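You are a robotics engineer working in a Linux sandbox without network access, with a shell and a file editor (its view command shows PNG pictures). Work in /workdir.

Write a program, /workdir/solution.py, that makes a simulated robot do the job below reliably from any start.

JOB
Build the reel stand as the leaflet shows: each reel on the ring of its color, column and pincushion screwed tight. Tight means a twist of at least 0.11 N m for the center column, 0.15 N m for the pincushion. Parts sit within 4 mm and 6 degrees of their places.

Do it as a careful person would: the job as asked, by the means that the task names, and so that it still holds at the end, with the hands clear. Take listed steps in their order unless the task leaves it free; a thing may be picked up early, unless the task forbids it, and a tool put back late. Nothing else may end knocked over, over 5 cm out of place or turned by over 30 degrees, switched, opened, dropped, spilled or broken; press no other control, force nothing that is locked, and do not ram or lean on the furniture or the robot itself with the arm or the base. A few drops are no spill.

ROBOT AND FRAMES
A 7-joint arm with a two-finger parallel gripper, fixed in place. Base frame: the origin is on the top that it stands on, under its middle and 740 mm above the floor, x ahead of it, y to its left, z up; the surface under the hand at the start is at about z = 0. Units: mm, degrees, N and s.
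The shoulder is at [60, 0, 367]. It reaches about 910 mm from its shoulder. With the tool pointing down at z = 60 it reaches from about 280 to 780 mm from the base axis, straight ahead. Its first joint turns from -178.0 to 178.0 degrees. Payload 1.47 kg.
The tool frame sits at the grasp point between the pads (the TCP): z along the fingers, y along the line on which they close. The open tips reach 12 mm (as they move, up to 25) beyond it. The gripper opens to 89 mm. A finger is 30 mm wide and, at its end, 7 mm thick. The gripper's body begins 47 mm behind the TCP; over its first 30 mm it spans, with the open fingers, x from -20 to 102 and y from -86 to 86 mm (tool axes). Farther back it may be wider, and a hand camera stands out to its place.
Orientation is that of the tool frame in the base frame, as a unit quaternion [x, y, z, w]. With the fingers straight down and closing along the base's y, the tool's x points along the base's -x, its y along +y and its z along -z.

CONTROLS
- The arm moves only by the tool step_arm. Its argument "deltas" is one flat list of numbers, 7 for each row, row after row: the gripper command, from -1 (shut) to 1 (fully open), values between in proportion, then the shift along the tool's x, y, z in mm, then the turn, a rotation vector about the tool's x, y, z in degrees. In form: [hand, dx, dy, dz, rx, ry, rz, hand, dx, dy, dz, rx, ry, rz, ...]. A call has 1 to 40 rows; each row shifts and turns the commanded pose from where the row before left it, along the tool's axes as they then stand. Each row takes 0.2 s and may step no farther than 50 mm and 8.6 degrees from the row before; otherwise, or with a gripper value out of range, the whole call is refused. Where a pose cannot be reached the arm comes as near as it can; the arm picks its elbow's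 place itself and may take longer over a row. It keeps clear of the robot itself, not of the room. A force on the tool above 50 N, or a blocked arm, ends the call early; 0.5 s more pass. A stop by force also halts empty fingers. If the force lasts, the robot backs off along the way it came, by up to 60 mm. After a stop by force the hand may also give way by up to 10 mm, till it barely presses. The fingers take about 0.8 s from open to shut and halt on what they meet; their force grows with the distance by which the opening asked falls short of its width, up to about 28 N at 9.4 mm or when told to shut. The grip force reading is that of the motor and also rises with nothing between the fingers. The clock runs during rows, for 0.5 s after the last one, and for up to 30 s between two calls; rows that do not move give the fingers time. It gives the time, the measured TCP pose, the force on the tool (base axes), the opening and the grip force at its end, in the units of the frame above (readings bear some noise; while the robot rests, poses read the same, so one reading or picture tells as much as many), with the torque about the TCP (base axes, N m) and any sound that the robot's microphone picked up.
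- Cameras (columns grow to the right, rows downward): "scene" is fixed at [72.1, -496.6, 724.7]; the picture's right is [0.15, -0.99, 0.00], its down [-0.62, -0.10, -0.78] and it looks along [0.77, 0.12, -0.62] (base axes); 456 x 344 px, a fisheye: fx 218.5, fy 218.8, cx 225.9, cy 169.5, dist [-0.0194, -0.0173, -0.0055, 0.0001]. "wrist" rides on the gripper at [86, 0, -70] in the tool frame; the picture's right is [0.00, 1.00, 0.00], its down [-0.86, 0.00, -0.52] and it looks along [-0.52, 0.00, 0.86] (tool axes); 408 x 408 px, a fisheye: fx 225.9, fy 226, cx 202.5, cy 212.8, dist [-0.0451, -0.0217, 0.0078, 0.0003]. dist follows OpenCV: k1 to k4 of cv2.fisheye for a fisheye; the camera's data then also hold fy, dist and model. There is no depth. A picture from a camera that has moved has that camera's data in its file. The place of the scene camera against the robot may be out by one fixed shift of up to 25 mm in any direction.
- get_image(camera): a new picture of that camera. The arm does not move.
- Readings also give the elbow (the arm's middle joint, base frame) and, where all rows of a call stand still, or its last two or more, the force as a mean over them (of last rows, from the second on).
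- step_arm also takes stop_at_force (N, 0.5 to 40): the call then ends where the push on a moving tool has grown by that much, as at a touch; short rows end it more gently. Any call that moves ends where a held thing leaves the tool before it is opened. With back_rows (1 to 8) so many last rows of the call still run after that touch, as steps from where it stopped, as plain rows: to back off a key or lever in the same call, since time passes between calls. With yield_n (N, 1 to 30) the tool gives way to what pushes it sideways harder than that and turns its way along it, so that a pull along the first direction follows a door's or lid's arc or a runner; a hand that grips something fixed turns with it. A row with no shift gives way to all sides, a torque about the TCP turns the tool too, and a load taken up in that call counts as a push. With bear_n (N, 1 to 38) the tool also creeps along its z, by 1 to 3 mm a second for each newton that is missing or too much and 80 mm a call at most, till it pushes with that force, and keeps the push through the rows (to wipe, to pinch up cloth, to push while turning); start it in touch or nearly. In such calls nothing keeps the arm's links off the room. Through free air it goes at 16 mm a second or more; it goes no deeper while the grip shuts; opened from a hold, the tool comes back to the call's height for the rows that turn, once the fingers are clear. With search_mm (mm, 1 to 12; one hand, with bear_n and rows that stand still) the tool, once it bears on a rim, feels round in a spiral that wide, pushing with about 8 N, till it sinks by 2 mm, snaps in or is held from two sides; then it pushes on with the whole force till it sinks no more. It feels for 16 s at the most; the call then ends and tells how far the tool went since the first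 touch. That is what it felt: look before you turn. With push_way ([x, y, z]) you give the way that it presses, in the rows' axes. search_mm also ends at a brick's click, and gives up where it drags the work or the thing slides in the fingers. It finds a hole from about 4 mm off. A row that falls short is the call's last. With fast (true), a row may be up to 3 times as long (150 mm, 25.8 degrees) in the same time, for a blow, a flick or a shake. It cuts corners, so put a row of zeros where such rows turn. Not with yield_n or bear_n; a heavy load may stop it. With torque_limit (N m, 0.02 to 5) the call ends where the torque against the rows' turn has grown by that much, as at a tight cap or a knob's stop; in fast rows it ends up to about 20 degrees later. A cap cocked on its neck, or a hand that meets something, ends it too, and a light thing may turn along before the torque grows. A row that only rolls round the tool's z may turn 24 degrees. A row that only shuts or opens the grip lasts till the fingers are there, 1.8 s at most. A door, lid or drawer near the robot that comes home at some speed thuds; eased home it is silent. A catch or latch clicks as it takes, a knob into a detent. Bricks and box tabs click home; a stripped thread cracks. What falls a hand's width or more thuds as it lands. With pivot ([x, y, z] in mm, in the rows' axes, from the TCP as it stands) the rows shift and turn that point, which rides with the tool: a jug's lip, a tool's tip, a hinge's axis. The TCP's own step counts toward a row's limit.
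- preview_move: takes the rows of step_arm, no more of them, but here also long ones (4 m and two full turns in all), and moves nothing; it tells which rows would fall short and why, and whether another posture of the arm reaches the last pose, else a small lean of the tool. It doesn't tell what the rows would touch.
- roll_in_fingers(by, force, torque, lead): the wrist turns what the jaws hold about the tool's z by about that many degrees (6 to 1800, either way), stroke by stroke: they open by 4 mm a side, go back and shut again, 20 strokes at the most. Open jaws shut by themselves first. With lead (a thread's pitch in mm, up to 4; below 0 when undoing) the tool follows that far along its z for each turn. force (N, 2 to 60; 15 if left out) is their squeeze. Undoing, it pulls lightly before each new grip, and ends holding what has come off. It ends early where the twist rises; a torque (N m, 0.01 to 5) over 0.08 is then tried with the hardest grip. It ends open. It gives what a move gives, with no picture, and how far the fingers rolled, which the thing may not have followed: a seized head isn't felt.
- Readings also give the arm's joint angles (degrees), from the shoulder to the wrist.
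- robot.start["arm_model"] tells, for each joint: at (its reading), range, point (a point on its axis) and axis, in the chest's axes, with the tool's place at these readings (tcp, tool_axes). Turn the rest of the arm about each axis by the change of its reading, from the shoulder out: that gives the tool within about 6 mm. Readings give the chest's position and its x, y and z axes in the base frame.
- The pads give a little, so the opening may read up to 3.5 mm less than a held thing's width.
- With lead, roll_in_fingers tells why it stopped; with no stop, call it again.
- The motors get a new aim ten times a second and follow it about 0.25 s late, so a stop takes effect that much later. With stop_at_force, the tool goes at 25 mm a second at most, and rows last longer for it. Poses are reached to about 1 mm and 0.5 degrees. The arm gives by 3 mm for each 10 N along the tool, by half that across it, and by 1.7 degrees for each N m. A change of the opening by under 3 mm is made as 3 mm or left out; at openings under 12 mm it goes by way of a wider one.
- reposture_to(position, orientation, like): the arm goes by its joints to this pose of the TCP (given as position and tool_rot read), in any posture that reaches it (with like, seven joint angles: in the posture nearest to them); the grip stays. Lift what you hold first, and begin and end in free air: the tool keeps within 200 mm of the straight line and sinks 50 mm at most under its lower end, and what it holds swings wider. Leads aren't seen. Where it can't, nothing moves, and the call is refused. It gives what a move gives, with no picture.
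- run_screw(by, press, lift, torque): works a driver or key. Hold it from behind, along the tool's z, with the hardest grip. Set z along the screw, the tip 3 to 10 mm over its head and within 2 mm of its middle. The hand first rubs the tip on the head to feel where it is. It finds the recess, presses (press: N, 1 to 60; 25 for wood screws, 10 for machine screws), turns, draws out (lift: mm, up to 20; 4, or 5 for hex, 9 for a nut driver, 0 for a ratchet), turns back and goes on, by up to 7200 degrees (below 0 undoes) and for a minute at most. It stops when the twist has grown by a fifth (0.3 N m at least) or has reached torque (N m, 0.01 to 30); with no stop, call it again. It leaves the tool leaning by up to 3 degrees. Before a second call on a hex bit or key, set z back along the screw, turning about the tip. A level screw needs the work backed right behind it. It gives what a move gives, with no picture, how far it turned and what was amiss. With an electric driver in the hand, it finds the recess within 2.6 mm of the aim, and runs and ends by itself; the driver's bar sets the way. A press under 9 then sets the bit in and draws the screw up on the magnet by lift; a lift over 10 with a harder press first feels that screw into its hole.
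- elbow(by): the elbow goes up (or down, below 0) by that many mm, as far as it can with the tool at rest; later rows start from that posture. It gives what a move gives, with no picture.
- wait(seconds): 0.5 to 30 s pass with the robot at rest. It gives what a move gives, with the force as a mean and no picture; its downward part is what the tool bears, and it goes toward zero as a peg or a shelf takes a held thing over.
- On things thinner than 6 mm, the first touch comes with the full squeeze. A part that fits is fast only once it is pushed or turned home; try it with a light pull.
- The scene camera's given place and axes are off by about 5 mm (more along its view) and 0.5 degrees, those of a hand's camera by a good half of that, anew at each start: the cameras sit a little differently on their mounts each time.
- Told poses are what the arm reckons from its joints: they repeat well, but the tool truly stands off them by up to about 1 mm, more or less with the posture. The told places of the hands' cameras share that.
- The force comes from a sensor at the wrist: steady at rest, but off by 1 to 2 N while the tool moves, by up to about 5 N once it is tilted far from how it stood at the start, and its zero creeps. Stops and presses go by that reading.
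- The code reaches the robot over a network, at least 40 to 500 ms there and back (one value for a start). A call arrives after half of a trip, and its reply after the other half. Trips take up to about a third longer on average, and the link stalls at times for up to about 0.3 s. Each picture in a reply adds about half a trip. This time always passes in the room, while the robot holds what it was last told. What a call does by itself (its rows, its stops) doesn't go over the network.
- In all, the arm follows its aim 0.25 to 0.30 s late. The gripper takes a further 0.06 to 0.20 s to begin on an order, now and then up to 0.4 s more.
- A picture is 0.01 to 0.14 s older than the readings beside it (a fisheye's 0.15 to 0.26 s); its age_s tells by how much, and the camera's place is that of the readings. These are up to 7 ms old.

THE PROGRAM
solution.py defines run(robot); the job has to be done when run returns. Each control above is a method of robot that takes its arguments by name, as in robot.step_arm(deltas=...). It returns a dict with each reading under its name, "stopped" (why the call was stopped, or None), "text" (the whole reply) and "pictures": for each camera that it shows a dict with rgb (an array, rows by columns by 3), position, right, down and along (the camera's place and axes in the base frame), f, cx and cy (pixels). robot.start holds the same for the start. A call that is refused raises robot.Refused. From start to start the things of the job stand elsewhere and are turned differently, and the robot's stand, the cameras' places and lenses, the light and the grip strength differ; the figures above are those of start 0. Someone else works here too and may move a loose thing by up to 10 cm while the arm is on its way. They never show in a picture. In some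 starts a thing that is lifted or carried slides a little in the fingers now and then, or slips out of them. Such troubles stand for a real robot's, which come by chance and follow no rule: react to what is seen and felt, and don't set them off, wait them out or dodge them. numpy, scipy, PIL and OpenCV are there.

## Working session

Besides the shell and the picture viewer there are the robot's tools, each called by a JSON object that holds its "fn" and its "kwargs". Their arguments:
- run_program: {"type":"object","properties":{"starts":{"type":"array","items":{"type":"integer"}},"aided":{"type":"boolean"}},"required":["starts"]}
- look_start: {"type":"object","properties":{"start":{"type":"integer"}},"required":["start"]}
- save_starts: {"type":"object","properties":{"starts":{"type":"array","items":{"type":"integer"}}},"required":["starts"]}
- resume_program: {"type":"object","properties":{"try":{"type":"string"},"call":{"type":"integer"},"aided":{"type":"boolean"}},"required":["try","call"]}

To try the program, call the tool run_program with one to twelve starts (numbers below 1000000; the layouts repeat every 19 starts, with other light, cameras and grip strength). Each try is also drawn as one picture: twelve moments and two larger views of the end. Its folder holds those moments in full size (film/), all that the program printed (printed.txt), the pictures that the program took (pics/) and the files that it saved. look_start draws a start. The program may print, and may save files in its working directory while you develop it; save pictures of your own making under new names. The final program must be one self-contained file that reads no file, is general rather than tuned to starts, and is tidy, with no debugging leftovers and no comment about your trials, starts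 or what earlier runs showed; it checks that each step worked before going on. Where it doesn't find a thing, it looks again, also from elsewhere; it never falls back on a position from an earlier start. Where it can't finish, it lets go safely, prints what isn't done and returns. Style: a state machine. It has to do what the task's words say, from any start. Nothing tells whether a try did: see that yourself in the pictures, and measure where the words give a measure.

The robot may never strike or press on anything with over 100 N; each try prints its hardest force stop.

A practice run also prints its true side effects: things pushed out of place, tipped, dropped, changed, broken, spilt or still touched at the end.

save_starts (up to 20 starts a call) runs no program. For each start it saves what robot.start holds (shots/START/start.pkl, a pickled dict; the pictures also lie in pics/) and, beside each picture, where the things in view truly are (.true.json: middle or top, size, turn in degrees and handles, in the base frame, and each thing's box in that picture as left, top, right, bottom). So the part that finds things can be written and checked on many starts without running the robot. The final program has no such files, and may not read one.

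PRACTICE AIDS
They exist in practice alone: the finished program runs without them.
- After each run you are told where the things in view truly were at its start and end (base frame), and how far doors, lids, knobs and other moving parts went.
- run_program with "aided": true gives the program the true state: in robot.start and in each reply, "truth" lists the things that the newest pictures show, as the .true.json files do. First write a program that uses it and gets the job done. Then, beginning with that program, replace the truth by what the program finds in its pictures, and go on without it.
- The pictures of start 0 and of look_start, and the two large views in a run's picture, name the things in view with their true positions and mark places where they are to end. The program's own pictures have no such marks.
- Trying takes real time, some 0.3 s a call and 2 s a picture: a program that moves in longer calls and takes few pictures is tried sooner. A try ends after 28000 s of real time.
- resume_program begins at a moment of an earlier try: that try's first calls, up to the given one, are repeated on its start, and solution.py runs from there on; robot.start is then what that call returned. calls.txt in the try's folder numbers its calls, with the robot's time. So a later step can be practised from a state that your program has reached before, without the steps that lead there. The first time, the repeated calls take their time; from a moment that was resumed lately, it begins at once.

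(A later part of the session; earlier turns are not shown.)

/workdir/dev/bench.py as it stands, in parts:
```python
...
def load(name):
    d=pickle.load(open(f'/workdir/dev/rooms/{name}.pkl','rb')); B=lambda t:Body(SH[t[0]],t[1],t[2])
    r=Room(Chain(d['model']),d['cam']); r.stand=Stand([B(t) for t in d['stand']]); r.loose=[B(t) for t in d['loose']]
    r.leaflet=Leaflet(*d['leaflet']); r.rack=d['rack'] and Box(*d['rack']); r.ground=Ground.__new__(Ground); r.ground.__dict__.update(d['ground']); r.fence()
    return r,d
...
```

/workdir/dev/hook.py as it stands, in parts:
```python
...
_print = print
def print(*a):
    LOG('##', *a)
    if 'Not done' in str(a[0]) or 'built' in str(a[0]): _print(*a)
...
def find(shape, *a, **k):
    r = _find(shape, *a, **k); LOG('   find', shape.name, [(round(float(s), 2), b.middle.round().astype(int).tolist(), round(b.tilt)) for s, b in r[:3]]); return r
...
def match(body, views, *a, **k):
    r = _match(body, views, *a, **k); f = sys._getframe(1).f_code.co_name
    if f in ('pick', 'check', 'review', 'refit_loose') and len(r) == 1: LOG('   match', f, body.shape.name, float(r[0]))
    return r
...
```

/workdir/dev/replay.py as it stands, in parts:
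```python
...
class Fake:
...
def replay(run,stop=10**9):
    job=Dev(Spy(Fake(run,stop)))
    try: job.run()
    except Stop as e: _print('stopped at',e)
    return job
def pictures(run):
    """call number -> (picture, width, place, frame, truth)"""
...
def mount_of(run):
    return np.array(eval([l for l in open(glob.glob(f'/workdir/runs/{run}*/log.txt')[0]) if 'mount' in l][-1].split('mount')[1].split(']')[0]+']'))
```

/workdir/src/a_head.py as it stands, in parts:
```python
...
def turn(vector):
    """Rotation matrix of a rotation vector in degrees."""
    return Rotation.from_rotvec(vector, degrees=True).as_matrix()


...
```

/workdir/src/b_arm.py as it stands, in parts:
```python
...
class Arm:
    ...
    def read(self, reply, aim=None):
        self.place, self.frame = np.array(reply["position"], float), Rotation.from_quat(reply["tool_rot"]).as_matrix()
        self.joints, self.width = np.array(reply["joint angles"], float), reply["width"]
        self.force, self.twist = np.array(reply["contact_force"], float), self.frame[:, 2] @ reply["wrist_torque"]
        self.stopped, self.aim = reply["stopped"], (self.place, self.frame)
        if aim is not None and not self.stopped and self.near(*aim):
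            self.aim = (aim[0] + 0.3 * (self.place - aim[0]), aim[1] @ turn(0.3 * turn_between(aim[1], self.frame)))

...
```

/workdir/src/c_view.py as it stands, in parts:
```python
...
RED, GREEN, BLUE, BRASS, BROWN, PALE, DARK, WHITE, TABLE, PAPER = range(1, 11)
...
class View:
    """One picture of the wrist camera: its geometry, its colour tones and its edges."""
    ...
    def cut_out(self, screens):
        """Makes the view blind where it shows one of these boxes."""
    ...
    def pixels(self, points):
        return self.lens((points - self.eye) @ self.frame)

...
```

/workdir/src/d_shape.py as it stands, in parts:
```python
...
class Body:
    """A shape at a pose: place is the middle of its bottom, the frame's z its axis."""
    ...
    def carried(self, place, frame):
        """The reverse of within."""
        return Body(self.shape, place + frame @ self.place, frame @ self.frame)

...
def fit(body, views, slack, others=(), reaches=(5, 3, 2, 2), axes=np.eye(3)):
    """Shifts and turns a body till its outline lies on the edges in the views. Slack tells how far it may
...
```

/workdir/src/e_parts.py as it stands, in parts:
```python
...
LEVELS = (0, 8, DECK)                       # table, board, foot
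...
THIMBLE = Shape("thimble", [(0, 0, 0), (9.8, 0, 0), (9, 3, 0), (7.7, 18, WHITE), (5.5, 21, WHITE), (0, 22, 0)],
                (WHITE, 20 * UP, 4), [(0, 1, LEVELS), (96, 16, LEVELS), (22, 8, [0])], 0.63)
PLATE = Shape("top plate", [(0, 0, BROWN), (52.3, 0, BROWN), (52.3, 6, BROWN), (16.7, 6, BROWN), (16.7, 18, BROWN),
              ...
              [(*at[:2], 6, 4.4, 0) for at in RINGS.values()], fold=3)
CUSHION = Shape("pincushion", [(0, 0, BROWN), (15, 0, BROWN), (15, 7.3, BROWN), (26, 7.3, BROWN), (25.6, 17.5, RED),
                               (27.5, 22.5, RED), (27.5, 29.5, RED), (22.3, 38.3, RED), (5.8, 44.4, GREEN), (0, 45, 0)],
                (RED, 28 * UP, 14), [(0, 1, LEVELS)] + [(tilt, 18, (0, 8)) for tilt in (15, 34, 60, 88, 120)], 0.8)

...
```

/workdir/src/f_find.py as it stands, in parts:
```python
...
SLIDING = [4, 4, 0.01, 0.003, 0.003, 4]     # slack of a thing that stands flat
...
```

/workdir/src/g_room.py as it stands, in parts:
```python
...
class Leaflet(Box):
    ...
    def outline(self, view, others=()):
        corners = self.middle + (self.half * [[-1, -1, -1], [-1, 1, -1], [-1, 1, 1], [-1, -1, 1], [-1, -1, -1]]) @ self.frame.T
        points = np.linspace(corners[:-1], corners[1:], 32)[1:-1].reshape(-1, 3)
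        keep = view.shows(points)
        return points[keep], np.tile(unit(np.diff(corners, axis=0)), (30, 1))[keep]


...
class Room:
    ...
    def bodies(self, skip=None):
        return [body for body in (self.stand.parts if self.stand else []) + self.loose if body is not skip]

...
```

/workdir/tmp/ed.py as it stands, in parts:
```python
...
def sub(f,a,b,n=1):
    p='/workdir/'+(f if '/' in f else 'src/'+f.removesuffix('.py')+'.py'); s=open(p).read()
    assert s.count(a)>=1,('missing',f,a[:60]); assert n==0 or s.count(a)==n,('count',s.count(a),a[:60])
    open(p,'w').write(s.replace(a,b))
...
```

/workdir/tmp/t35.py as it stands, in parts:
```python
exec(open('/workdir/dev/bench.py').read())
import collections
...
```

View /workdir/runs/028_start21/film.png

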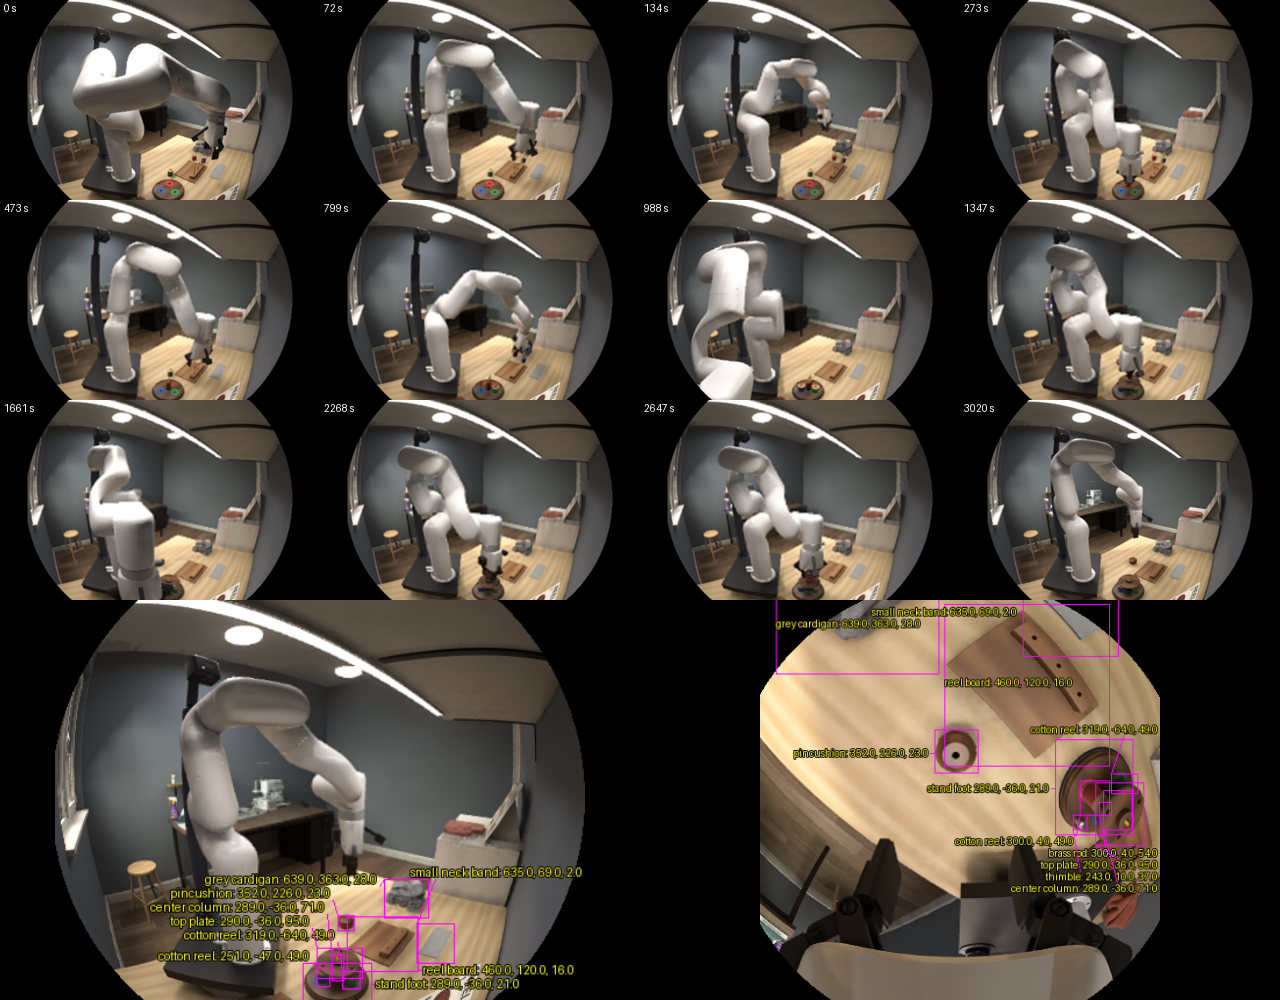

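```bash
cd /workdir; export OMP_NUM_THREADS=1 OPENBLAS_NUM_THREADS=1; for f in runs/02[4-8]*/log.txt; do echo -n "$(echo $f | cut -d/ -f2): "; awk '/insert pincushion/{p=1} /screw pincushion/{if(p) exit} p' $f | grep -E "lower|inhand" | awk '/inhand/{t=$NF} /lower/{printf "%s(%s) ", $NF, t}' | cut -c1-100; echo; done | grep -v ': $' | grep -v '^$'
cat > tmp/t50.py <<'E'
exec(open('/workdir/dev/replay.py').read())
f=Fake('028_start21'); n=0
for name,r in f.rec:
    if isinstance(r,str): continue
    n+=1
    if n in (770,775,789,792,897,1100) or n>1020 and r.get('truth') and n%97==0:
        for t in r.get('truth') or []:
            if t['name'] in('pincushion',) or n==792 and t['name'] in ('center column','top plate'): _print(n,t)
    if n in (796,800): _print(r['text'][:900])
E
python3 tmp/t50.py | cut -c1-420
```

```text
024_start13: 0.20(0/0) 
024_start2: 1.80(0/0) 
026_start10: -0.20(0/0) 
026_start11: 0.10(0/0) 
026_start12: 0.10(0/0) 
026_start15: 0.10(0/0) 
027_start1: 1.90(0/0) 
027_start12: 3.80(0/0) 1.80(0/0) 
027_start14: 0.10(0/0) 
027_start17: 0.20(0/0) 
028_start0: 0.10(0/0) 
028_start16: 0.20(0/0) 
028_start18: 0.20(0/0) 
028_start21: 3.50(0/3) 3.80(0/2) 4.00(0/2) -0.30(0/3) 
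028_start28: 0.10(0/1) 
028_start3: -0.40(0/0) 
770 {'name': 'pincushion', 'centre': [290.0, -36.0, 151.0], 'size': [56.0, 56.0, 45.0], 'yaw': 11.0, 'tilt': 3, 'foot_top_z': [127.0, 176.0]}
775 {'name': 'pincushion', 'centre': [290.0, -36.0, 151.0], 'size': [56.0, 56.0, 45.0], 'yaw': 11.0, 'tilt': 2, 'foot_top_z': [127.0, 175.0]}
789 {'name': 'pincushion', 'centre': [292.0, -34.0, 151.0], 'size': [56.0, 56.0, 45.0], 'yaw': 11.0, 'tilt': 2, 'foot_top_z': [127.0, 175.0]}
792 {'name': 'top plate', 'centre': [289.0, -36.0, 95.0], 'size': [108.0, 106.0, 18.0], 'yaw': -14.0, 'tilt': 0, 'foot_top_z': [86.0, 104.0]}
792 {'name': 'center column', 'centre': [289.0, -36.0, 71.0], 'size': [27.0, 26.0, 90.0], 'yaw': 42.0, 'tilt': 0, 'foot_top_z': [26.0, 116.0]}
792 {'name': 'pincushion', 'centre': [289.0, -36.0, 151.0], 'size': [56.0, 56.0, 45.0], 'yaw': 11.0, 'tilt': 3, 'foot_top_z': [127.0, 175.0]}
t: 1340.2
position: [288.3, -35.8, 139.0]
tool_rot: [0.795, -0.607, 0.002, -0.001]
contact_force: [-0.3, 0.7, -0.6]
mean force: [-0.16, 0.77, -0.44]
wrist_torque: [-0.11, -0.02, -0.01]
width: 66.8
grip_force: 0.0
joint angles: [-23.4, -24.4, 20.9, 176.4, 18.6, 27.6, 54.1]
elbow: [-3.1, 47.9, 654.0]
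chest position: [0.0, 0.1, 367.1]
chest axes: [[1.0, 0.0, 0.0], [0.0, 1.0, 0.0], [0.0, 0.0, 1.0]]
heard: thud
fingers rolled: 120.0
strokes: 2
t: 1347.3
position: [289.1, -36.0, 140.3]
tool_rot: [0.794, -0.607, -0.002, 0.001]
contact_force: [0.0, 0.6, -0.2]
mean force: [0.02, 0.63, 0.01]
wrist_torque: [-0.11, 0.01, 0.0]
width: 0.0
grip_force: 23.1
joint angles: [-23.8, -24.4, 21.1, 175.8, 18.1, 28.6, 54.3]
elbow: [-2.2, 47.9, 654.1]
chest position: [0.0, 0.1, 367.1]
chest axes: [[1.0, 0.0, 0.0], [0.0, 1.0, 0.0], [0.0, 0.0, 1.0]]
fingers rolled: 0.0
strokes: 0
stopped: the jaws are shut, and hold nothing
897 {'name': 'pincushion', 'centre': [266.0, 219.0, 23.0], 'size': [56.0, 56.0, 45.0], 'yaw': -146.0, 'tilt': 180, 'foot_top_z': [0.0, 45.0]}
1067 {'name': 'pincushion', 'centre': [266.0, 219.0, 23.0], 'size': [56.0, 56.0, 45.0], 'yaw': -146.0, 'tilt': 180, 'foot_top_z': [0.0, 45.0]}
1100 {'name': 'pincushion', 'centre': [289.0, -36.0, 146.0], 'size': [56.0, 56.0, 45.0], 'yaw': 109.0, 'tilt': 175, 'foot_top_z': [120.0, 171.0]}
1164 {'name': 'pincushion', 'centre': [291.0, -37.0, 146.0], 'size': [56.0, 56.0, 45.0], 'yaw': 109.0, 'tilt': 175, 'foot_top_z': [120.0, 171.0]}
1261 {'name': 'pincushion', 'centre': [291.0, -38.0, 139.0], 'size': [56.0, 56.0, 45.0], 'yaw': 99.0, 'tilt': 175, 'foot_top_z': [113.0, 164.0]}
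1358 {'name': 'pincushion', 'centre': [289.0, -36.0, 151.0], 'size': [56.0, 56.0, 45.0], 'yaw': -3.0, 'tilt': 179, 'foot_top_z': [128.0, 173.0]}
1455 {'name': 'pincushion', 'centre': [292.0, -36.0, 150.0], 'size': [56.0, 56.0, 45.0], 'yaw': -13.0, 'tilt': 179, 'foot_top_z': [127.0, 173.0]}
1552 {'name': 'pincushion', 'centre': [349.0, 226.0, 23.0], 'size': [56.0, 56.0, 45.0], 'yaw': 51.0, 'tilt': 180, 'foot_top_z': [0.0, 45.0]}
1649 {'name': 'pincushion', 'centre': [288.0, -34.0, 148.0], 'size': [56.0, 56.0, 45.0], 'yaw': 55.0, 'tilt': 162, 'foot_top_z': [115.0, 181.0]}
1746 {'name': 'pincushion', 'centre': [288.0, -34.0, 148.0], 'size': [56.0, 56.0, 45.0], 'yaw': 56.0, 'tilt': 162, 'foot_top_z': [115.0, 180.0]}
1843 {'name': 'pincushion', 'centre': [293.0, -38.0, 150.0], 'size': [56.0, 56.0, 45.0], 'yaw': 156.0, 'tilt': 178, 'foot_top_z': [126.0, 174.0]}
1940 {'name': 'pincushion', 'centre': [293.0, -38.0, 150.0], 'size': [56.0, 56.0, 45.0], 'yaw': 167.0, 'tilt': 177, 'foot_top_z': [126.0, 174.0]}
```

```bash
cd /workdir; cp solution.py tmp/solution_028.py; grep -n "^ *79[3-7]" runs/028_start21/calls.txt | cut -c1-200; cat > solution.py <<'E'
import numpy as np
def show(robot, tag):
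    r = robot.step_arm(deltas=[H[0],0,0,0,0,0,0])
    p = robot.get_image(camera="wrist")
    t = [t for t in p.get('truth') or [] if t['name']=='pincushion']
    print(tag, r['position'], r['width'], r['contact_force'], [round(x) for x in r['joint angles']], [(x['centre'], x['tilt'], x['yaw']) for x in t])
H=[-1]
def run(robot):
    show(robot,'start')
    H[0]=2*63/88.8-1
    robot.step_arm(deltas=[H[0],0,0,0,0,0,0]*3)
    show(robot,'open')
    r=robot.step_arm(deltas=[H[0],0,0,0,0,0,-20]*3)
    show(robot,'back')
    H[0]=-1
    robot.step_arm(deltas=[H[0],0,0,0,0,0,0]*3)
    show(robot,'shut')
    for k in range(3):
        r=robot.step_arm(deltas=[H[0],0,0,0.07,0,0,20]*2)
        show(robot,'turn')
    H[0]=2*63/88.8-1
    robot.step_arm(deltas=[H[0],0,0,0,0,0,0]*3)
    show(robot,'open')
E
```

```text
793:793 1328.3 s step_arm
794:794 1331.3 s step_arm
795:795 1332.3 s step_arm
796:796 1340.2 s roll_in_fingers
797:797 1341.8 s step_arm
```

{"fn": "resume_program", "kwargs": {"try": "028_start21", "call": 795, "aided": true}}

```text
start 21: the program ran to its end; ended at 1356 s after 23 calls; force stops 0; side effects: none; picture: runs/029_start21/film.png
truly, at the start (base frame, mm): brass rod middle [523.0, 127.0, 52.0], turned 45.0 degrees; cotton reel middle [513.0, 246.0, 23.0], turned 37.0 degrees; brass rod middle [488.0, 92.0, 52.0], turned 45.0 degrees; cotton reel middle [318.0, 102.0, 23.0], turned 134.0 degrees; brass rod middle [453.0, 56.0, 52.0], turned 45.0 degrees; cotton reel middle [572.0, 203.0, 23.0], turned 173.0 degrees; top plate middle [105.0, -245.0, 26.0], turned -132.0 degrees; thimble middle [86.0, -159.0, 19.0], turned 48.0 degrees; center column middle [241.0, -294.0, 13.0], turned 126.0 degrees; pincushion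 middle [150.0, -129.0, 31.0], turned 48.0 degrees; reel board middle [460.0, 120.0, 16.0], turned -135.0 degrees; stand foot middle [290.0, -35.0, 21.0], turned -135.0 degrees; small neck band middle [635.0, 69.0, 2.0], its own corners [[554.0, 37.0, 1.0], [600.0, -10.0, 1.0], [603.0, -11.0, 2.0], [555.0, 35.0, 3.0]], 56% lying open; stand leaflet middle [307.0, -398.0, 133.0], turned -131.0 degrees
truly, at the end (base frame, mm): brass rod middle [250.0, -46.0, 54.0], turned 0.0 degrees; brass rod middle [300.0, 4.0, 54.0], turned 41.0 degrees; cotton reel middle [319.0, -64.0, 49.0], turned 0.0 degrees; brass rod middle [318.0, -64.0, 54.0], turned 91.0 degrees; cotton reel middle [251.0, -47.0, 49.0], turned 139.0 degrees; top plate middle [290.0, -35.0, 95.0], turned -14.0 degrees; center column middle [289.0, -36.0, 71.0], turned 42.0 degrees; pincushion middle [278.0, -155.0, 27.0], turned -169.0 degrees; stand foot middle [289.0, -36.0, 21.0], turned -135.0 degrees; reel board middle [460.0, 120.0, 16.0], turned -135.0 degrees; top parts board middle [136.0, -211.0, 9.0], turned -132.0 degrees; stand leaflet middle [307.0, -398.0, 133.0], turned -131.0 degrees; small neck band middle [635.0, 69.0, 2.0], its own corners [[554.0, 37.0, 1.0], [600.0, -10.0, 1.0], [603.0, -11.0, 2.0], [555.0, 35.0, 3.0]], 56% lying open
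start [288.9, -36.2, 139.3] 54.4 [-0.2, 0.6, -0.4] [-10, -24, 2, 177, 1, 26, -54] [([287.0, -38.0, 139.0], 5, 11.0)]
open [288.9, -36.2, 139.3] 62.7 [-0.4, 0.5, -0.3] [-10, -24, 2, 177, 1, 26, -54] [([278.0, -155.0, 27.0], 84, -169.0)]
back [288.6, -36.0, 139.6] 62.7 [-0.3, 0.7, -0.4] [0, -24, -12, 176, -11, 27, -106] [([278.0, -155.0, 27.0], 84, -169.0)]
shut [288.8, -36.1, 140.3] 0.0 [-0.3, 0.8, 2.4] [0, -24, -12, 176, -11, 28, -106] [([278.0, -155.0, 27.0], 84, -169.0)]
turn [288.8, -36.2, 140.2] 0.0 [-1.2, 0.8, 3.6] [-6, -24, -4, 176, -4, 27, -71] [([278.0, -155.0, 27.0], 84, -169.0)]
turn [289.0, -36.5, 140.3] 0.0 [-1.1, 0.2, 3.7] [-12, -24, 4, 176, 4, 27, -36] [([278.0, -155.0, 27.0], 84, -169.0)]
turn [288.4, -36.5, 140.2] 0.0 [-1.1, 0.7, 4.0] [-17, -24, 12, 176, 11, 28, -1] [([278.0, -155.0, 27.0], 84, -169.0)]
open [288.5, -36.6, 140.4] 63.2 [-0.2, 0.7, -0.4] [-18, -24, 12, 176, 11, 28, 0] [([278.0, -155.0, 27.0], 84, -169.0)]
```

```bash
cd /workdir; export OMP_NUM_THREADS=1 OPENBLAS_NUM_THREADS=1; cp tmp/solution_028.py solution.py; grep -h -A6 "pick pincushion" runs/02[4-8]*/log.txt | grep held | awk '{for(i=1;i<=NF;i++) if($i=="w") printf "%s ", $(i+1)}'; echo; cat tmp/t38.py; ls runs/029_start21/pics | head -3; cat dev/mont.py; cat src/d_shape.py
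```

```text
55.50 54.80 54.80 55.20 55.20 55.20 54.90 54.40 55.50 55.20 55.70 55.20 55.60 54.70 55.40 54.80 54.80 54.40 54.40 55.30 54.40 55.30 55.30 54.70 55.30 55.20 55.20 55.20 
exec(open('/workdir/dev/replay.py').read())
import re
L=open('/workdir/runs/027_start3/log.txt').read(); n=int(re.findall(r'\[(\d+) \d+s\] set_down thimble',L)[0])
job=replay('027_start3',n+2); h=job.held; _print(h.place,h.axis,job.arm.width)
r=job.room; part=h.carried(job.arm.place,job.arm.frame); _print(part.tilt)
for purpose in (1,2):
    goals=r.goals(purpose,job.step,part); frames=np.array([g.frame@h.frame.T for g in goals]); places=np.array([g.place for g in goals])-frames@h.place
    j,c=r.postures(places,frames,job.arm.joints); gaps=r.hand_clearance(places,frames,job.step.width+9); _print(np.isfinite(c).sum(),gaps.max(),places[0],frames[0][:,2])
P=pictures('027_start3'); H=pickle.load(open('/workdir/runs/027_start3/held.pkl','rb')); H=[x for x in H if x[1]=='thimble']; ims=[]
for x in [H[0],H[1],H[3],H[16],H[-1]]:
    p=P[x[0]]; v=View(p[0],p[1],x[4]); b=Body(THIMBLE,x[2],x[3]).carried(p[2],p[3]); c=v.pixels(b.middle).astype(int)
    im=cv2.resize(np.clip(p[0]['rgb'][:,:,::-1]*1.3,0,255).astype(np.uint8),None,fx=4,fy=4,interpolation=cv2.INTER_CUBIC); raw=im.copy()
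    for q in v.pixels(b.outline(v)[0]): cv2.circle(im,tuple((q*4+1.5).astype(int)),1,(0,0,255),-1)
    ims.append(np.vstack([a[c[1]*4-130:c[1]*4+130,c[0]*4-130:c[0]*4+130] for a in (raw,im)]))
cv2.imwrite('m.png',np.hstack(ims))
857_wrist.json
857_wrist.png
860_wrist.json
import sys,cv2,numpy as np
def mont(files,out,cols=3,s=1.5,crop=None):
    ims=[]
    for f in files:
        im=cv2.imread(f) if isinstance(f,str) else f
        if crop: im=im[crop[1]:crop[3],crop[0]:crop[2]]
        im=cv2.resize(im,None,fx=s,fy=s,interpolation=cv2.INTER_CUBIC)
        if isinstance(f,str): cv2.putText(im,f.split('/')[-1][:-4],(3,16),0,0.55,(0,255,255),1)
        ims.append(im)
    H=max(i.shape[0] for i in ims);W=max(i.shape[1] for i in ims)
    ims=[cv2.copyMakeBorder(i,0,H-i.shape[0],0,W-i.shape[1],0) for i in ims]
    while len(ims)%cols: ims.append(ims[0]*0)
    cv2.imwrite(out,np.vstack([np.hstack(ims[k:k+cols]) for k in range(0,len(ims),cols)]))
if __name__=='__main__':
    cols=int(sys.argv[1]);s=float(sys.argv[2]);crop=eval(sys.argv[3])
    mont(sys.argv[4:],'tmp/a.png',cols,s,crop)
# ---------------------------------------------------------------- shapes

class Shape:
    """A turned part. Its profile runs from the middle of the bottom to the middle of the top, as rows of
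    radius, height and the tone of the face that begins there. Discs are flat marks: x, y, height, radius, tone.
    The cue is the spot that shows best: tone, place and size. Rests are the ways it may lie: tilt, number of
    directions and heights of what it may lie on. A match above sure needs no second guess. Fold tells how often
    its marks repeat in one turn."""

    def __init__(self, name, profile, cue, rests, sure, discs=(), fold=0):
        self.name, self.cue, self.rests, self.sure, self.fold = name, cue, rests, sure, fold
        corners, tones = np.array([row[:2] for row in profile], float), [row[2] for row in profile]
        self.corners, (self.radius, self.height) = corners, corners.max(0)
        runs = np.diff(corners, axis=0)
        normals = unit(runs[:, ::-1] * [1, -1])
        rims, sides, spots = [], [], []
        for k, (radius, height) in enumerate(corners[:-1]):
            if radius > 0:
                ways = self.around(radius)
                sharp = angle(normals[k - 1], normals[k]) > 50 or tones[k - 1] != tones[k]
                rims += [(radius * w + height * UP, np.cross(UP, w), *(n[0] * w + n[1] * UP for n in normals[k - 1:k + 1]),
                          sharp * UP) for w in ways]
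            count = int(abs(runs[k, 1]) / 3.5)
            sides += [(*(corners[k] + runs[k] * (i + 0.5) / count), *normals[k]) for i in range(count)]
            count = int(length(runs[k]) / 9) + 1
            for r, h in corners[k] + np.outer((np.arange(count) + 0.5) / count, runs[k]) if tones[k] else ():
                spots += [(r * w + h * UP, normals[k, 0] * w + normals[k, 1] * UP, tones[k]) for w in self.around(r / 2.5)]
        for x, y, height, radius, tone in discs:
            centre = np.array([x, y, height])
            rims += [(centre + radius * w, np.cross(UP, w), UP, UP, UP) for w in self.around(radius)]
            spots += [(centre + share * radius * w, UP, tone) for w in self.around(radius / 2.5) for share in (0.5, 0.87) if tone]
        self.rims, self.sides = np.array(rims), np.array(sides).reshape(-1, 4)
        self.spots, self.spot_tones = np.array([s[:2] for s in spots]), np.array([s[2] for s in spots])
        section = np.vstack([corners, corners[::-1] * [-1, 1]]).astype(np.float32)
        self.gaps = np.array([[-cv2.pointPolygonTest(section, (r, h), True) for r in np.arange(0, self.radius + 20, 0.5)]
                              for h in np.arange(-20, self.height + 20, 0.5)], np.float32)

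    @staticmethod
    def around(radius):
        return heading(np.linspace(0, 360, int(np.clip(1.8 * radius, 10, 60)), endpoint=False))

    def gap(self, points):
        """Distance of points (own frame) from the surface, below zero inside."""
        at = np.stack([np.hypot(points[..., 0], points[..., 1]), points[..., 2] + 20], -1)
        near = np.clip(at, 0, (np.array(self.gaps.shape[::-1]) - 1.01) / 2)
        return sample(self.gaps, 2 * near) + length(at - near)

    def outline(self, eye):
        """Points and tangents of the edges that face an eye (all in the own frame)."""
        points, tangents, before, after, sharp = self.rims.swapaxes(0, 1)
        first, second = (((eye - points) * n).sum(1) > 0 for n in (before, after))
        keep = (first != second) | (first & (sharp[:, 2] > 0))
        points, tangents = [points[keep]], [tangents[keep]]
        r, h, outward, upward = self.sides.T
        cosine = (r - upward * (eye[2] - h) / outward) / (np.hypot(*eye[:2]) + 1e-9)
        r, h, outward, upward, cosine = np.c_[self.sides, cosine][abs(cosine) < 1].T[..., None]
        for side in (-1, 1):
            ways = heading(bearing(eye) + side * np.degrees(np.arccos(cosine[:, 0])))
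            points.append(r * ways + h * UP)
            tangents.append(outward * UP - upward * ways)
        return np.vstack(points), np.vstack(tangents)


class Body:
    """A shape at a pose: place is the middle of its bottom, the frame's z its axis."""

    def __init__(self, shape, place, frame=np.eye(3)):
        self.shape, self.place, self.frame, self.axis = shape, np.array(place, float), frame, frame[:, 2]
        self.middle, self.top = self.at(shape.height / 2), self.at(shape.height)
        self.tilt, self.reach = angle(self.axis, UP), np.hypot(shape.radius, shape.height / 2)
        self.lowest = self.place[2] + (shape.corners @ [-np.hypot(*self.axis[:2]), self.axis[2]]).min()

    def at(self, height):
        return self.place + height * self.axis

    def moved(self, shift, spin=np.zeros(3)):
        frame = turn(spin) @ self.frame
        return Body(self.shape, self.middle + shift - self.shape.height / 2 * frame[:, 2], frame)

    def within(self, place, frame):
        """This body's pose in the axes of another frame."""
        return Body(self.shape, (self.place - place) @ frame, frame.T @ self.frame)

    def carried(self, place, frame):
        """The reverse of within."""
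        return Body(self.shape, place + frame @ self.place, frame @ self.frame)

    def gap(self, points):
        return self.shape.gap((points - self.place) @ self.frame)

    def hides(self, points, eye):
        """Which points this body covers as seen from an eye."""
        rays, reach = unit(eye - points), self.reach
        closest = ((self.middle - points) * rays).sum(1)
        hidden = (length(points + closest[:, None] * rays - self.middle) < reach) & (closest > -reach)
        steps = np.maximum(closest[hidden, None] - reach, 1.0) + np.arange(0, 2 * reach, 3.0)
        hidden[hidden] = (self.gap(points[hidden, None] + steps[..., None] * rays[hidden, None]) < -0.3).any(1)
        return hidden

    def in_sight(self, view, points, others):
        keep = view.shows(points)
        for body in (self, *others):
            keep[keep] = ~body.hides(points[keep], view.eye)
        return keep

    def outline(self, view, others=()):
        """Points and tangents of the edges that a view should show."""
        points, tangents = (p @ self.frame.T for p in self.shape.outline((view.eye - self.place) @ self.frame))
        keep = self.in_sight(view, points + self.place, others)
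        return points[keep] + self.place, tangents[keep]

    def surface(self, view, others=()):
        """Points and tones of the faces that a view should show."""
        points, normals = self.shape.spots.swapaxes(0, 1) @ self.frame.T
        points = points + self.place
        keep = (unit(view.eye - points) * normals).sum(1) > 0.25
        keep[keep] = self.in_sight(view, points[keep], others)
        return points[keep], self.shape.spot_tones[keep]


class Stand:
    """The foot and the parts on it, seen and moved as one body."""

    def __init__(self, parts):
        self.parts, self.foot, self.shape, self.middle = parts, parts[0], parts[0].shape, parts[0].middle

    def moved(self, shift, spin=np.zeros(3)):
        rotation = turn(spin)
        return Stand([Body(p.shape, self.middle + shift + rotation @ (p.place - self.middle), rotation @ p.frame)
                      for p in self.parts])

    def gather(self, method, view, others):
        found = [method(p, view, [b for b in (*self.parts, *others) if b is not p]) for p in self.parts]
        return [np.concatenate(column) for column in zip(*found)]

    def outline(self, view, others=()):
        return self.gather(Body.outline, view, others)

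    def surface(self, view, others=()):
        return self.gather(Body.surface, view, others)


def fit(body, views, slack, others=(), reaches=(5, 3, 2, 2), axes=np.eye(3)):
    """Shifts and turns a body till its outline lies on the edges in the views. Slack tells how far it may
    well go: three shifts and three turns, along the given axes."""
    start, total, scale = body, np.zeros(6), np.kron(np.eye(2), axes) * slack
    for reach in reaches if views else ():
        rates, offsets, weights = [], [], []
        for view in views:
            points, tangents = body.outline(view, others)
            pixels, normals = view.trace(points, tangents)
            offset, weight = view.nearest_edges(pixels, normals, reach)
            rate = (view.pixel_rates(points) * normals[:, None]).sum(2)
            rates.append(np.hstack([rate, np.radians(np.cross(points - body.middle, rate))]) @ scale)
            offsets.append(offset)
            weights.append(weight)
        rates, offsets, weights, step = np.vstack(rates), np.hstack(offsets), np.hstack(weights), np.zeros(6)
        for width in (reach, reach / 2, reach / 3, reach / 4):
            trust = rates.T * weights / (1 + ((offsets - rates @ step) / width) ** 2)
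            step = np.linalg.solve(trust @ rates + np.eye(6), trust @ offsets - total)
        total += step
        body = start.moved(*(scale @ total).reshape(2, 3))
    return body


def calibrate(foot, views, mount):
    """Finds how the camera sits on its mount, and the foot's pose, from views of the foot from several sides."""
    for reach in (9, 6, 3, 2):
        edges = []
        for view in views:
            points, tangents = foot.outline(view)
            flat = (points[:, 2] > foot.top[2] - 0.5) & (length(points - foot.top) < 70)
            pixels, normals = view.trace(points[flat], tangents[flat])
            offset, weight = view.nearest_edges(pixels, normals, reach)
            edges.append((points[flat] - foot.place, pixels + offset[:, None] * normals, normals * weight[:, None]))

        def misses(x):
            found = [x[:6] / [4, 4, 4, 1, 1, 1]]
            for view, (points, pixels, normals) in zip(views, edges):
                view.remount(x[:6])
                found.append(((view.pixels(foot.place + [*x[6:8], 0] + points @ turn(x[8] * UP).T) - pixels) * normals).sum(1))
            return np.hstack(found)

        x = least_squares(misses, np.r_[mount, 0, 0, 0], loss="soft_l1", f_scale=reach / 6, diff_step=None).x
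        mount, foot, error = x[:6], foot.moved([*x[6:8], 0], x[8] * UP), np.median(abs(misses(x)))
    return mount, foot, error
```

```bash
cd /workdir; export OMP_NUM_THREADS=1 OPENBLAS_NUM_THREADS=1; cat > tmp/t51.py <<'E'
exec(open('/workdir/dev/replay.py').read())
import json
P=pictures('028_start21'); H=pickle.load(open('/workdir/runs/028_start21/held.pkl','rb')); H=[x for x in H if x[1]=='pincushion']; ims=[]
def crop(p,x,rgb=None):
    v=View(p[0],p[1],x[4]); b=Body(CUSHION,x[2],x[3]).carried(p[2],p[3]); c=v.pixels(b.middle).astype(int)
    im=cv2.resize(np.clip((p[0]['rgb'][:,:,::-1] if rgb is None else rgb)*1.4,0,255).astype(np.uint8),None,fx=2,fy=2,interpolation=cv2.INTER_CUBIC); raw=im.copy()
    for q in v.pixels(b.outline(v)[0]): cv2.circle(im,tuple((q*2+.5).astype(int)),1,(0,255,0),-1)
    return np.vstack([a[c[1]*2-160:c[1]*2+140,c[0]*2-160:c[0]*2+160] for a in (raw,im)])
x=[h for h in H if h[0]==792][0]
ims=[crop(P[792],x),crop(P[792],x,cv2.imread('/workdir/runs/029_start21/pics/857_wrist.png'))]
x=[h for h in H if h[0]>1090][0]; ims.append(crop(P[x[0]],x))
P=pictures('028_start0'); H=pickle.load(open('/workdir/runs/028_start0/held.pkl','rb')); x=[x for x in H if x[1]=='pincushion'][-1]; ims.append(crop(P[x[0]],x))
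cv2.imwrite('/workdir/tmp/m.png',np.hstack(ims))
E
python3 tmp/t51.py; cat src/c_view.py
```

```text
# ---------------------------------------------------------------- pictures

RED, GREEN, BLUE, BRASS, BROWN, PALE, DARK, WHITE, TABLE, PAPER = range(1, 11)


def sample(image, pixels):
    """Values of an image at pixel positions of any array shape; zero outside it."""
    flat = pixels.reshape(-1, 2)
    padded = np.zeros((len(flat) // 1024 + 1, 1024, 2), np.float32)
    padded.reshape(-1, 2)[:len(flat)] = flat
    values = cv2.remap(image, padded, None, cv2.INTER_LINEAR)
    return values.reshape(-1, *image.shape[2:])[:len(flat)].reshape(pixels.shape[:-1] + image.shape[2:])


def blur(image, sigma):
    return cv2.GaussianBlur(image, (0, 0), sigma)


def ramp(value, zero, one):
    return np.clip((value - zero) / (one - zero), 0, 1)


class View:
    """One picture of the wrist camera: its geometry, its colour tones and its edges."""

    def __init__(self, picture, opening, mount):
        self.told = np.array(picture["position"], float)
        self.told_frame = Rotation.from_matrix(np.array([picture[k] for k in ("right", "down", "along")]).T).as_matrix()
        self.focal, self.middle = np.array([picture["f"], picture["fy"]]), np.array([picture["cx"], picture["cy"]])
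        self.bend = [*picture["dist"][::-1], 1.0]
        self.rgb = picture["rgb"].astype(np.float32)
        self.remount(mount)
        self.usable = self.unblocked(opening, mount)
        smooth = blur(self.rgb, 0.8)
        grey = smooth.mean(2, keepdims=True)
        smooth, level = grey + 2 * (smooth - grey), blur(grey, 3)[..., None] + 12
        self.slope_x, self.slope_y = (np.gradient(smooth, axis=k) / level for k in (1, 0))
        xx, yy, xy = ((a * b).mean(2) for a, b in ((self.slope_x,) * 2, (self.slope_y,) * 2, (self.slope_x, self.slope_y)))
        self.grain = np.dstack([xx - yy, 2 * xy]) * (self.usable / (xx + yy + 0.035 ** 2))[..., None]
        self.soft_grain, self.tones = blur(self.grain, 1.0), self.find_tones()

    def find_tones(self):
        """How well each pixel matches each tone, with the table top as the white balance."""
        logs = np.log(blur(self.rgb, 0.6) + 4)
        u, v, grey = logs[..., 0] - logs[..., 1] - 0.135, logs[..., 2] - logs[..., 1] + 0.24, np.exp(logs.mean(2))
        table = (np.hypot(u, v) < 0.1) & (self.usable > 0)
        blue = logs[..., 2] - np.log(130)
        if table.sum() > 3000:
            u, v, blue = (layer - np.median(layer[table]) for layer in (u, v, blue))
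        red, brass = ramp(u + v / 2, 0.26, 0.42), ramp(-u - v, 0.05, 0.25) * ramp(u, -0.1, 0)
        glare = ramp(self.rgb[..., 0], 238, 250) * ramp(v, 0.19, 0.15)
        tones = {RED: red, GREEN: ramp(u, -0.1, -0.28) * ramp(v, 0.12, 0) * (1 - glare), BLUE: ramp(v - u / 2, 0.34, 0.46),
                 BRASS: brass, BROWN: ramp(u, 0.01, 0.08) * (1 - red) * (1 - brass), DARK: ramp(grey / blur(grey, 4), 0.8, 0.5),
                 PALE: np.maximum(ramp(np.hypot(u - 0.07, (v + 0.1) / 1.6), 0.17, 0.09), glare),
                 TABLE: np.maximum(ramp(np.hypot(u, v / 1.4), 0.12, 0.08), glare),
                 PAPER: np.maximum(ramp(np.hypot(u + 0.1, v - 0.2), 0.15, 0.1), ramp(self.rgb[..., 2], 220, 235)) * ramp(blue, -0.12, 0),
                 WHITE: ramp(np.hypot(u + 0.1, v - 0.2), 0.15, 0.08) * ramp(grey, 50, 85) * (1 - glare)}
        return {tone: (match * self.usable).astype(np.float32) for tone, match in tones.items()}

    def remount(self, mount):
        """Corrects the told pose by the camera's shift and turn on its mount."""
        self.eye, self.frame = self.told + self.told_frame @ mount[:3], self.told_frame @ turn(mount[3:])

    def offsets(self):
        return (np.dstack(np.indices(self.rgb.shape[:2])[::-1]) - self.middle) / self.focal

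    def unblocked(self, opening, mount):
        """Where the picture shows neither the hand nor the rim of the lens."""
        mask = (length(self.offsets()) < 1.02).astype(np.float32)
        for block in hand_blocks(opening)[:10]:
            rays = ((block_points(block, 10) - CAMERA) @ CAMERA_FRAME - mount[:3]) @ turn(mount[3:])
            cv2.fillConvexPoly(mask, cv2.convexHull(self.lens(rays).round().astype(np.int32)), 0.0)
        return cv2.erode(mask, np.ones((5, 5)), borderValue=0)

    def cut_out(self, screens):
        """Makes the view blind where it shows one of these boxes."""
        offsets, thetas = self.offsets(), np.linspace(0, 1.4, 50)
        theta = np.interp(length(offsets), thetas * np.polyval(self.bend, thetas ** 2), thetas)[..., None]
        far = self.eye + 1500 * np.dstack([unit(offsets) * np.sin(theta), np.cos(theta)]) @ self.frame.T
        hidden = cv2.dilate(np.any([screen.hides(far, self.eye) for screen in screens], 0).astype(np.uint8), np.ones((3, 3)))
        for layer in (self.usable, self.grain, self.soft_grain, *self.tones.values()):
            layer[hidden > 0] = 0
        return self

    def pixels(self, points):
        return self.lens((points - self.eye) @ self.frame)

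    def lens(self, rays):
        off = np.hypot(rays[..., 0], rays[..., 1]) + 1e-9
        theta = np.minimum(np.arctan2(off, rays[..., 2]), 1.4)
        return rays[..., :2] * (theta * np.polyval(self.bend, theta ** 2) / off)[..., None] * self.focal + self.middle

    def shows(self, points):
        return sample(self.usable, self.pixels(points)) > 0.9

    def trace(self, points, tangents):
        """Pixels of points on a curve, and the curve's normals in the picture."""
        pixels = self.pixels(points)
        return pixels, unit(self.pixels(points + 0.1 * tangents) - pixels)[..., ::-1] * [1, -1]

    def pixel_rates(self, points):
        """How the pixels of these points move for a step along x, y and z."""
        return self.pixels(points[..., None, :] + 0.5 * np.eye(3)) - self.pixels(points[..., None, :] - 0.5 * np.eye(3))

    def nearest_edges(self, pixels, normals, reach):
        """Offsets along the normals to the edges near these pixels, and a weight for each."""
        steps = np.arange(-reach - 2, reach + 2.1, 0.5)
        spots = pixels[:, None] + steps[:, None] * normals[:, None]
        sx, sy, nx, ny = sample(self.slope_x, spots), sample(self.slope_y, spots), *normals.T[:, :, None, None]
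        across, along = length(sx * nx + sy * ny), length(sx * ny - sy * nx)
        strength = np.maximum(across - 0.7 * along, 0) * sample(self.usable, spots)
        crest = (across >= np.roll(across, 1, 1)) & (across >= np.roll(across, -1, 1)) & (abs(steps) <= reach)
        best = (crest * np.sqrt(strength) * np.exp(-(steps / reach) ** 2)).argmax(1)[:, None]
        peak = np.take_along_axis(strength * crest, best, 1)
        hump = np.maximum(strength - 0.6 * peak, 0) * (abs(steps - steps[best]) < 1.6) + 1e-9
        return (hump * steps).sum(1) / hump.sum(1), peak[:, 0] ** 2 / (peak[:, 0] ** 2 + 0.07 ** 2)
```

View /workdir/tmp/m.png

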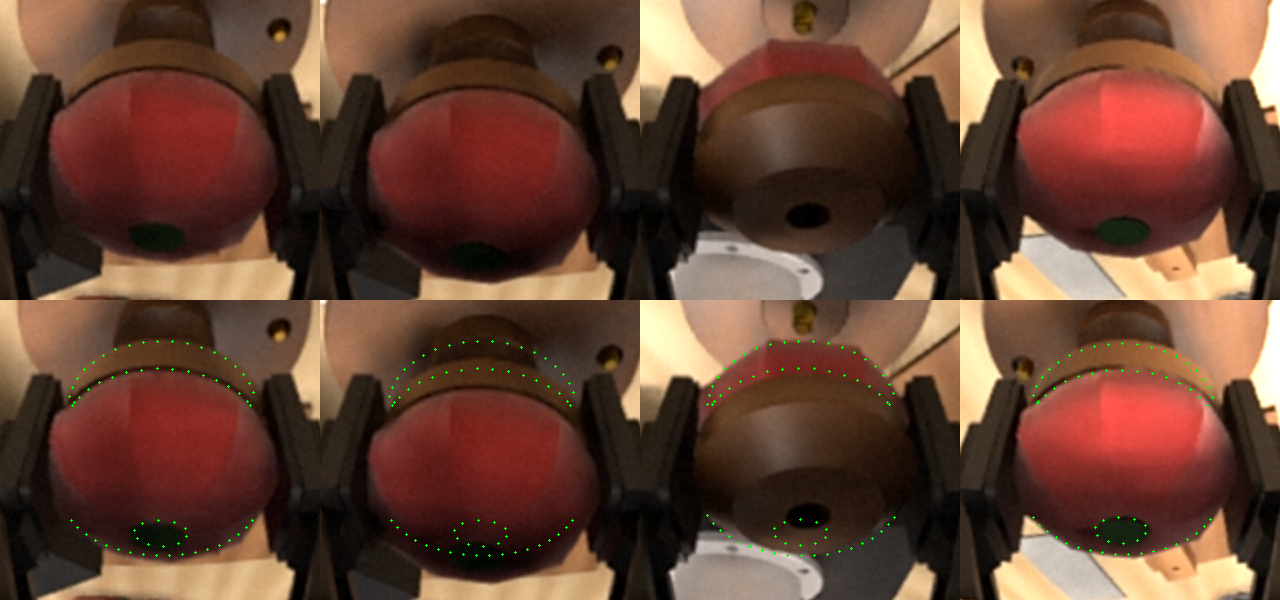

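```bash
cd /workdir; cat dev/roomdump.py dev/bench.py; cat tmp/ed.py; sed -n 1,40p tmp/t40.py
```

```text
"""roomdump.py RUN [call]: replays a run with its own source and dumps the room as plain data."""
import sys,os,glob,pickle; os.environ['REPLAY']='1'
RUN=sys.argv[1]; STOP=int(sys.argv[2]) if len(sys.argv)>2 else None
exec(open(f'/workdir/runs/{RUN}/solution.py').read())
exec('class Stop'+open('/workdir/dev/replay.py').read().split('class Stop')[1])
if STOP is None: STOP=int([l for l in open(f'/workdir/runs/{RUN}/log.txt') if 'begin_step' in l][0][1:].split()[0])
job=replay(RUN+'/../'+RUN,STOP); r=job.room; B=lambda b:(b.shape.name,b.place,b.frame)
d=dict(leaflet=(r.leaflet.front,r.leaflet.yaw),stand=[B(b) for b in r.stand.parts],loose=[B(b) for b in r.loose],rack=r.rack and (r.rack.middle,r.rack.half,r.rack.frame),
  ground=dict(r.ground.__dict__),model=job.robot.start['arm_model'],cam=job.robot.start['pictures']['scene']['position'],joints=job.arm.joints,mount=job.mount,left=len(job.steps))
os.makedirs('/workdir/dev/rooms',exist_ok=True); pickle.dump(d,open(f'/workdir/dev/rooms/{RUN}'+(f'_{sys.argv[2]}' if len(sys.argv)>2 else '')+'.pkl','wb')); _print(RUN,len(r.loose))
exec(open('/workdir/dev/replay.py').read())
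SH={s.name:s for s in [FOOT,COLUMN,ROD,THIMBLE,PLATE,CUSHION,*REELS.values()]}
def load(name):
    d=pickle.load(open(f'/workdir/dev/rooms/{name}.pkl','rb')); B=lambda t:Body(SH[t[0]],t[1],t[2])
    r=Room(Chain(d['model']),d['cam']); r.stand=Stand([B(t) for t in d['stand']]); r.loose=[B(t) for t in d['loose']]
    r.leaflet=Leaflet(*d['leaflet']); r.rack=d['rack'] and Box(*d['rack']); r.ground=Ground.__new__(Ground); r.ground.__dict__.update(d['ground']); r.fence()
    return r,d
def views_of(run,a,b,mount): return [View(p[0],p[1],mount) for k,p in pictures(run).items() if a<=k<=b][-3:]
import sys
def sub(f,a,b,n=1):
    p='/workdir/'+(f if '/' in f else 'src/'+f.removesuffix('.py')+'.py'); s=open(p).read()
    assert s.count(a)>=1,('missing',f,a[:60]); assert n==0 or s.count(a)==n,('count',s.count(a),a[:60])
    open(p,'w').write(s.replace(a,b))
def between(f,a,z,b):
    p='/workdir/'+(f if '/' in f else 'src/'+f.removesuffix('.py')+'.py'); s=open(p).read()
    i=s.index(a); j=s.index(z,i+len(a)); open(p,'w').write(s[:i]+b+s[j:])
exec(open('/workdir/dev/heldset.py').read())
import collections
S=pickle.load(open('inhand.pkl','rb')); old=seat_in_fingers
def new(part, view, place, frame, A=0.04, B=0.012, T=0.08, O=0.15):
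    slides = combos(np.arange(-9, 9.1, 1.5), [0], np.arange(-15, 24.1, 1.5)) @ frame.T
    spins = [spin * part.axis for spin in (np.arange(-16, 17, 2) if part.shape.fold else [0])]
    swings = [side * swing * frame[:, 1] for swing in (*range(3, 24, 3), *range(24, 61, 6)) for side in (-1, 1)]
    turned = [part.moved((turn(spin) - np.eye(3)) @ (part.middle - place - 10 * frame[:, 2]), spin) for spin in spins + swings]
    swung = np.arange(len(turned))[:, None] >= len(spins)
    moved = swung | (length(slides) > 1.6)
    odd = swung | moved & (np.minimum(angle(slides, -UP), angle(slides, frame[:, 2])) > 14)
    scores = np.array([match(body, [view], (), slides) for body in turned])
    scores -= 0.002 * (length(slides) + length(np.array(spins + swings))[:, None]) * (1 + odd) + 0.03 * odd + A*(length(slides)>0)
    scores -= B*odd*abs(slides@unit(part.middle-view.eye))
    slid = (scores - T - O * odd)[moved].max() > scores[~moved].max()
    k, j = np.unravel_index(np.where(moved == slid, scores, -1).argmax(), scores.shape)
    part = turned[k].moved(slides[j])
    if slid:
        return fit(part, [view], [0.3, 0.1, 0.4, 0.1, 0.3, 1], (), (3, 2, 2), frame)
    return fit(part, [view], [0.1, 0.1, 0.03, 0.02, 0.05, 1], (), (3, 2, 2), frame) if part.shape.fold else part
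V={'old':old,'new':new,'n2':lambda *a:new(*a,A=0.08,T=0.02,O=0.18),'n3':lambda *a:new(*a,A=0.12,T=0.0,O=0.15,B=0.02)}
rng=np.random.default_rng(0); R=collections.defaultdict(list)
for i,s in enumerate(S):
    nm=ST[s['step']].shape.name[-4:]
    if (nm=='mble')!=(sys.argv[1]=='t') or nm!='mble' and i%2: continue
    v=view_of(s); b=Body(ST[s['step']].shape,*s['held']).carried(s['place'],s['frame']); true=b.moved(s['frame']@s['off']*0.7)
    for case,d in (('asis',b.middle-true.middle),('err',s['frame']@(rng.normal(0,1,3)*[1,0,0.7])),('slid',rng.uniform(3,10)*UP)):
        for k,f in V.items():
            e=f(true.moved(d),v,s['place'],s['frame']); R[nm,case,k].append(length((e.place-true.place)[:2]))
for nm,case in sorted({k[:2] for k in R}): _print(nm,case,len(R[nm,case,'old']),*[f"{k} {np.mean(R[nm,case,k]):.2f} {np.max(R[nm,case,k]):.1f} n{np.sum(np.array(R[nm,case,k])>2.5)} |" for k in V])
```

```bash
cd /workdir; export OMP_NUM_THREADS=1 OPENBLAS_NUM_THREADS=1; python3 dev/roomdump.py 028_start21 852 | tail -1; cd tmp; cat > e1.py <<'E'
from ed import *
sub('e_parts','''[(0, 0, BROWN), (15, 0, BROWN), (15, 7.3, BROWN), (26, 7.3, BROWN), (25.6, 17.5, RED),''','''[(0, 0, DARK), (3.8, 0, BROWN), (15, 0, BROWN), (26, 7.3, BROWN), (25.6, 17.5, RED),''')
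sub('e_parts','''for tilt in (15, 34, 60, 88, 120)], 0.8)''','''for tilt in (15, 34, 60, 85, 120, 160)] + [(180, 1, LEVELS)], 0.8)''')
sub('e_parts','''(22, 8, [0])], 0.63)''','''(22, 8, [0]), (180, 1, LEVELS)], 0.63)''')
E
python3 e1.py; cat > t52.py <<'E'
exec(open('/workdir/dev/bench.py').read())
P=pictures('028_start21'); m=mount_of('028_start21'); r,d=load('028_start21_852')
ks=[k for k in P if 895<k<=904]; V=[View(P[k][0],P[k][1],m).cut_out(r.screens) for k in ks]
f=find(CUSHION,V,np.array([266,218,28.]),130); _print([(round(s,2),b.middle,round(b.tilt)) for s,b in f])
ks=[k for k in P if 881<k<=895]; W=[View(P[k][0],P[k][1],m).cut_out(r.screens) for k in ks]
_print([(round(s,2),b.middle,round(b.tilt)) for s,b in find(CUSHION,W,np.array([266,118,0.]),300,r.bodies(),2)])
b=Body(CUSHION,[266,219,45],turn([180,0,0])); b=fit(b,V,SLIDING); _print(match(b,V),b.middle); ims=[]
for v in V:
    c=v.pixels(b.middle).astype(int); im=cv2.resize(np.clip(v.rgb[:,:,::-1]*1.3,0,255).astype(np.uint8),None,fx=4,fy=4,interpolation=cv2.INTER_CUBIC); raw=im.copy()
    for q in v.pixels(b.outline(v)[0]): cv2.circle(im,tuple((q*4+1.5).astype(int)),1,(0,255,0),-1)
    ims.append(np.vstack([a[c[1]*4-170:c[1]*4+170,c[0]*4-190:c[0]*4+190] for a in (raw,im)]))
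cv2.imwrite('m.png',np.hstack(ims))
E
python3 t52.py
```

```text
028_start21 0
[(np.float64(0.87), array([265.9, 218.5,  21.9]), 177)]
[(np.float64(0.82), array([266.4, 218.4,  22.1]), 177), (np.float64(0.42), array([270.1,  13.8,  28. ]), 122), (np.float64(0.17), array([245.1, -14.9,  30.5]), 0), (np.float64(0.13), array([210. , 236. ,  30.5]), 0), (np.float64(-0.09), array([ 279.7, -137.4,   22.6]), 160), (np.float64(-0.2), array([ 263. , -119. ,   48.7]), 0)]
[0.9] [266.1 218.9  22.5]
```

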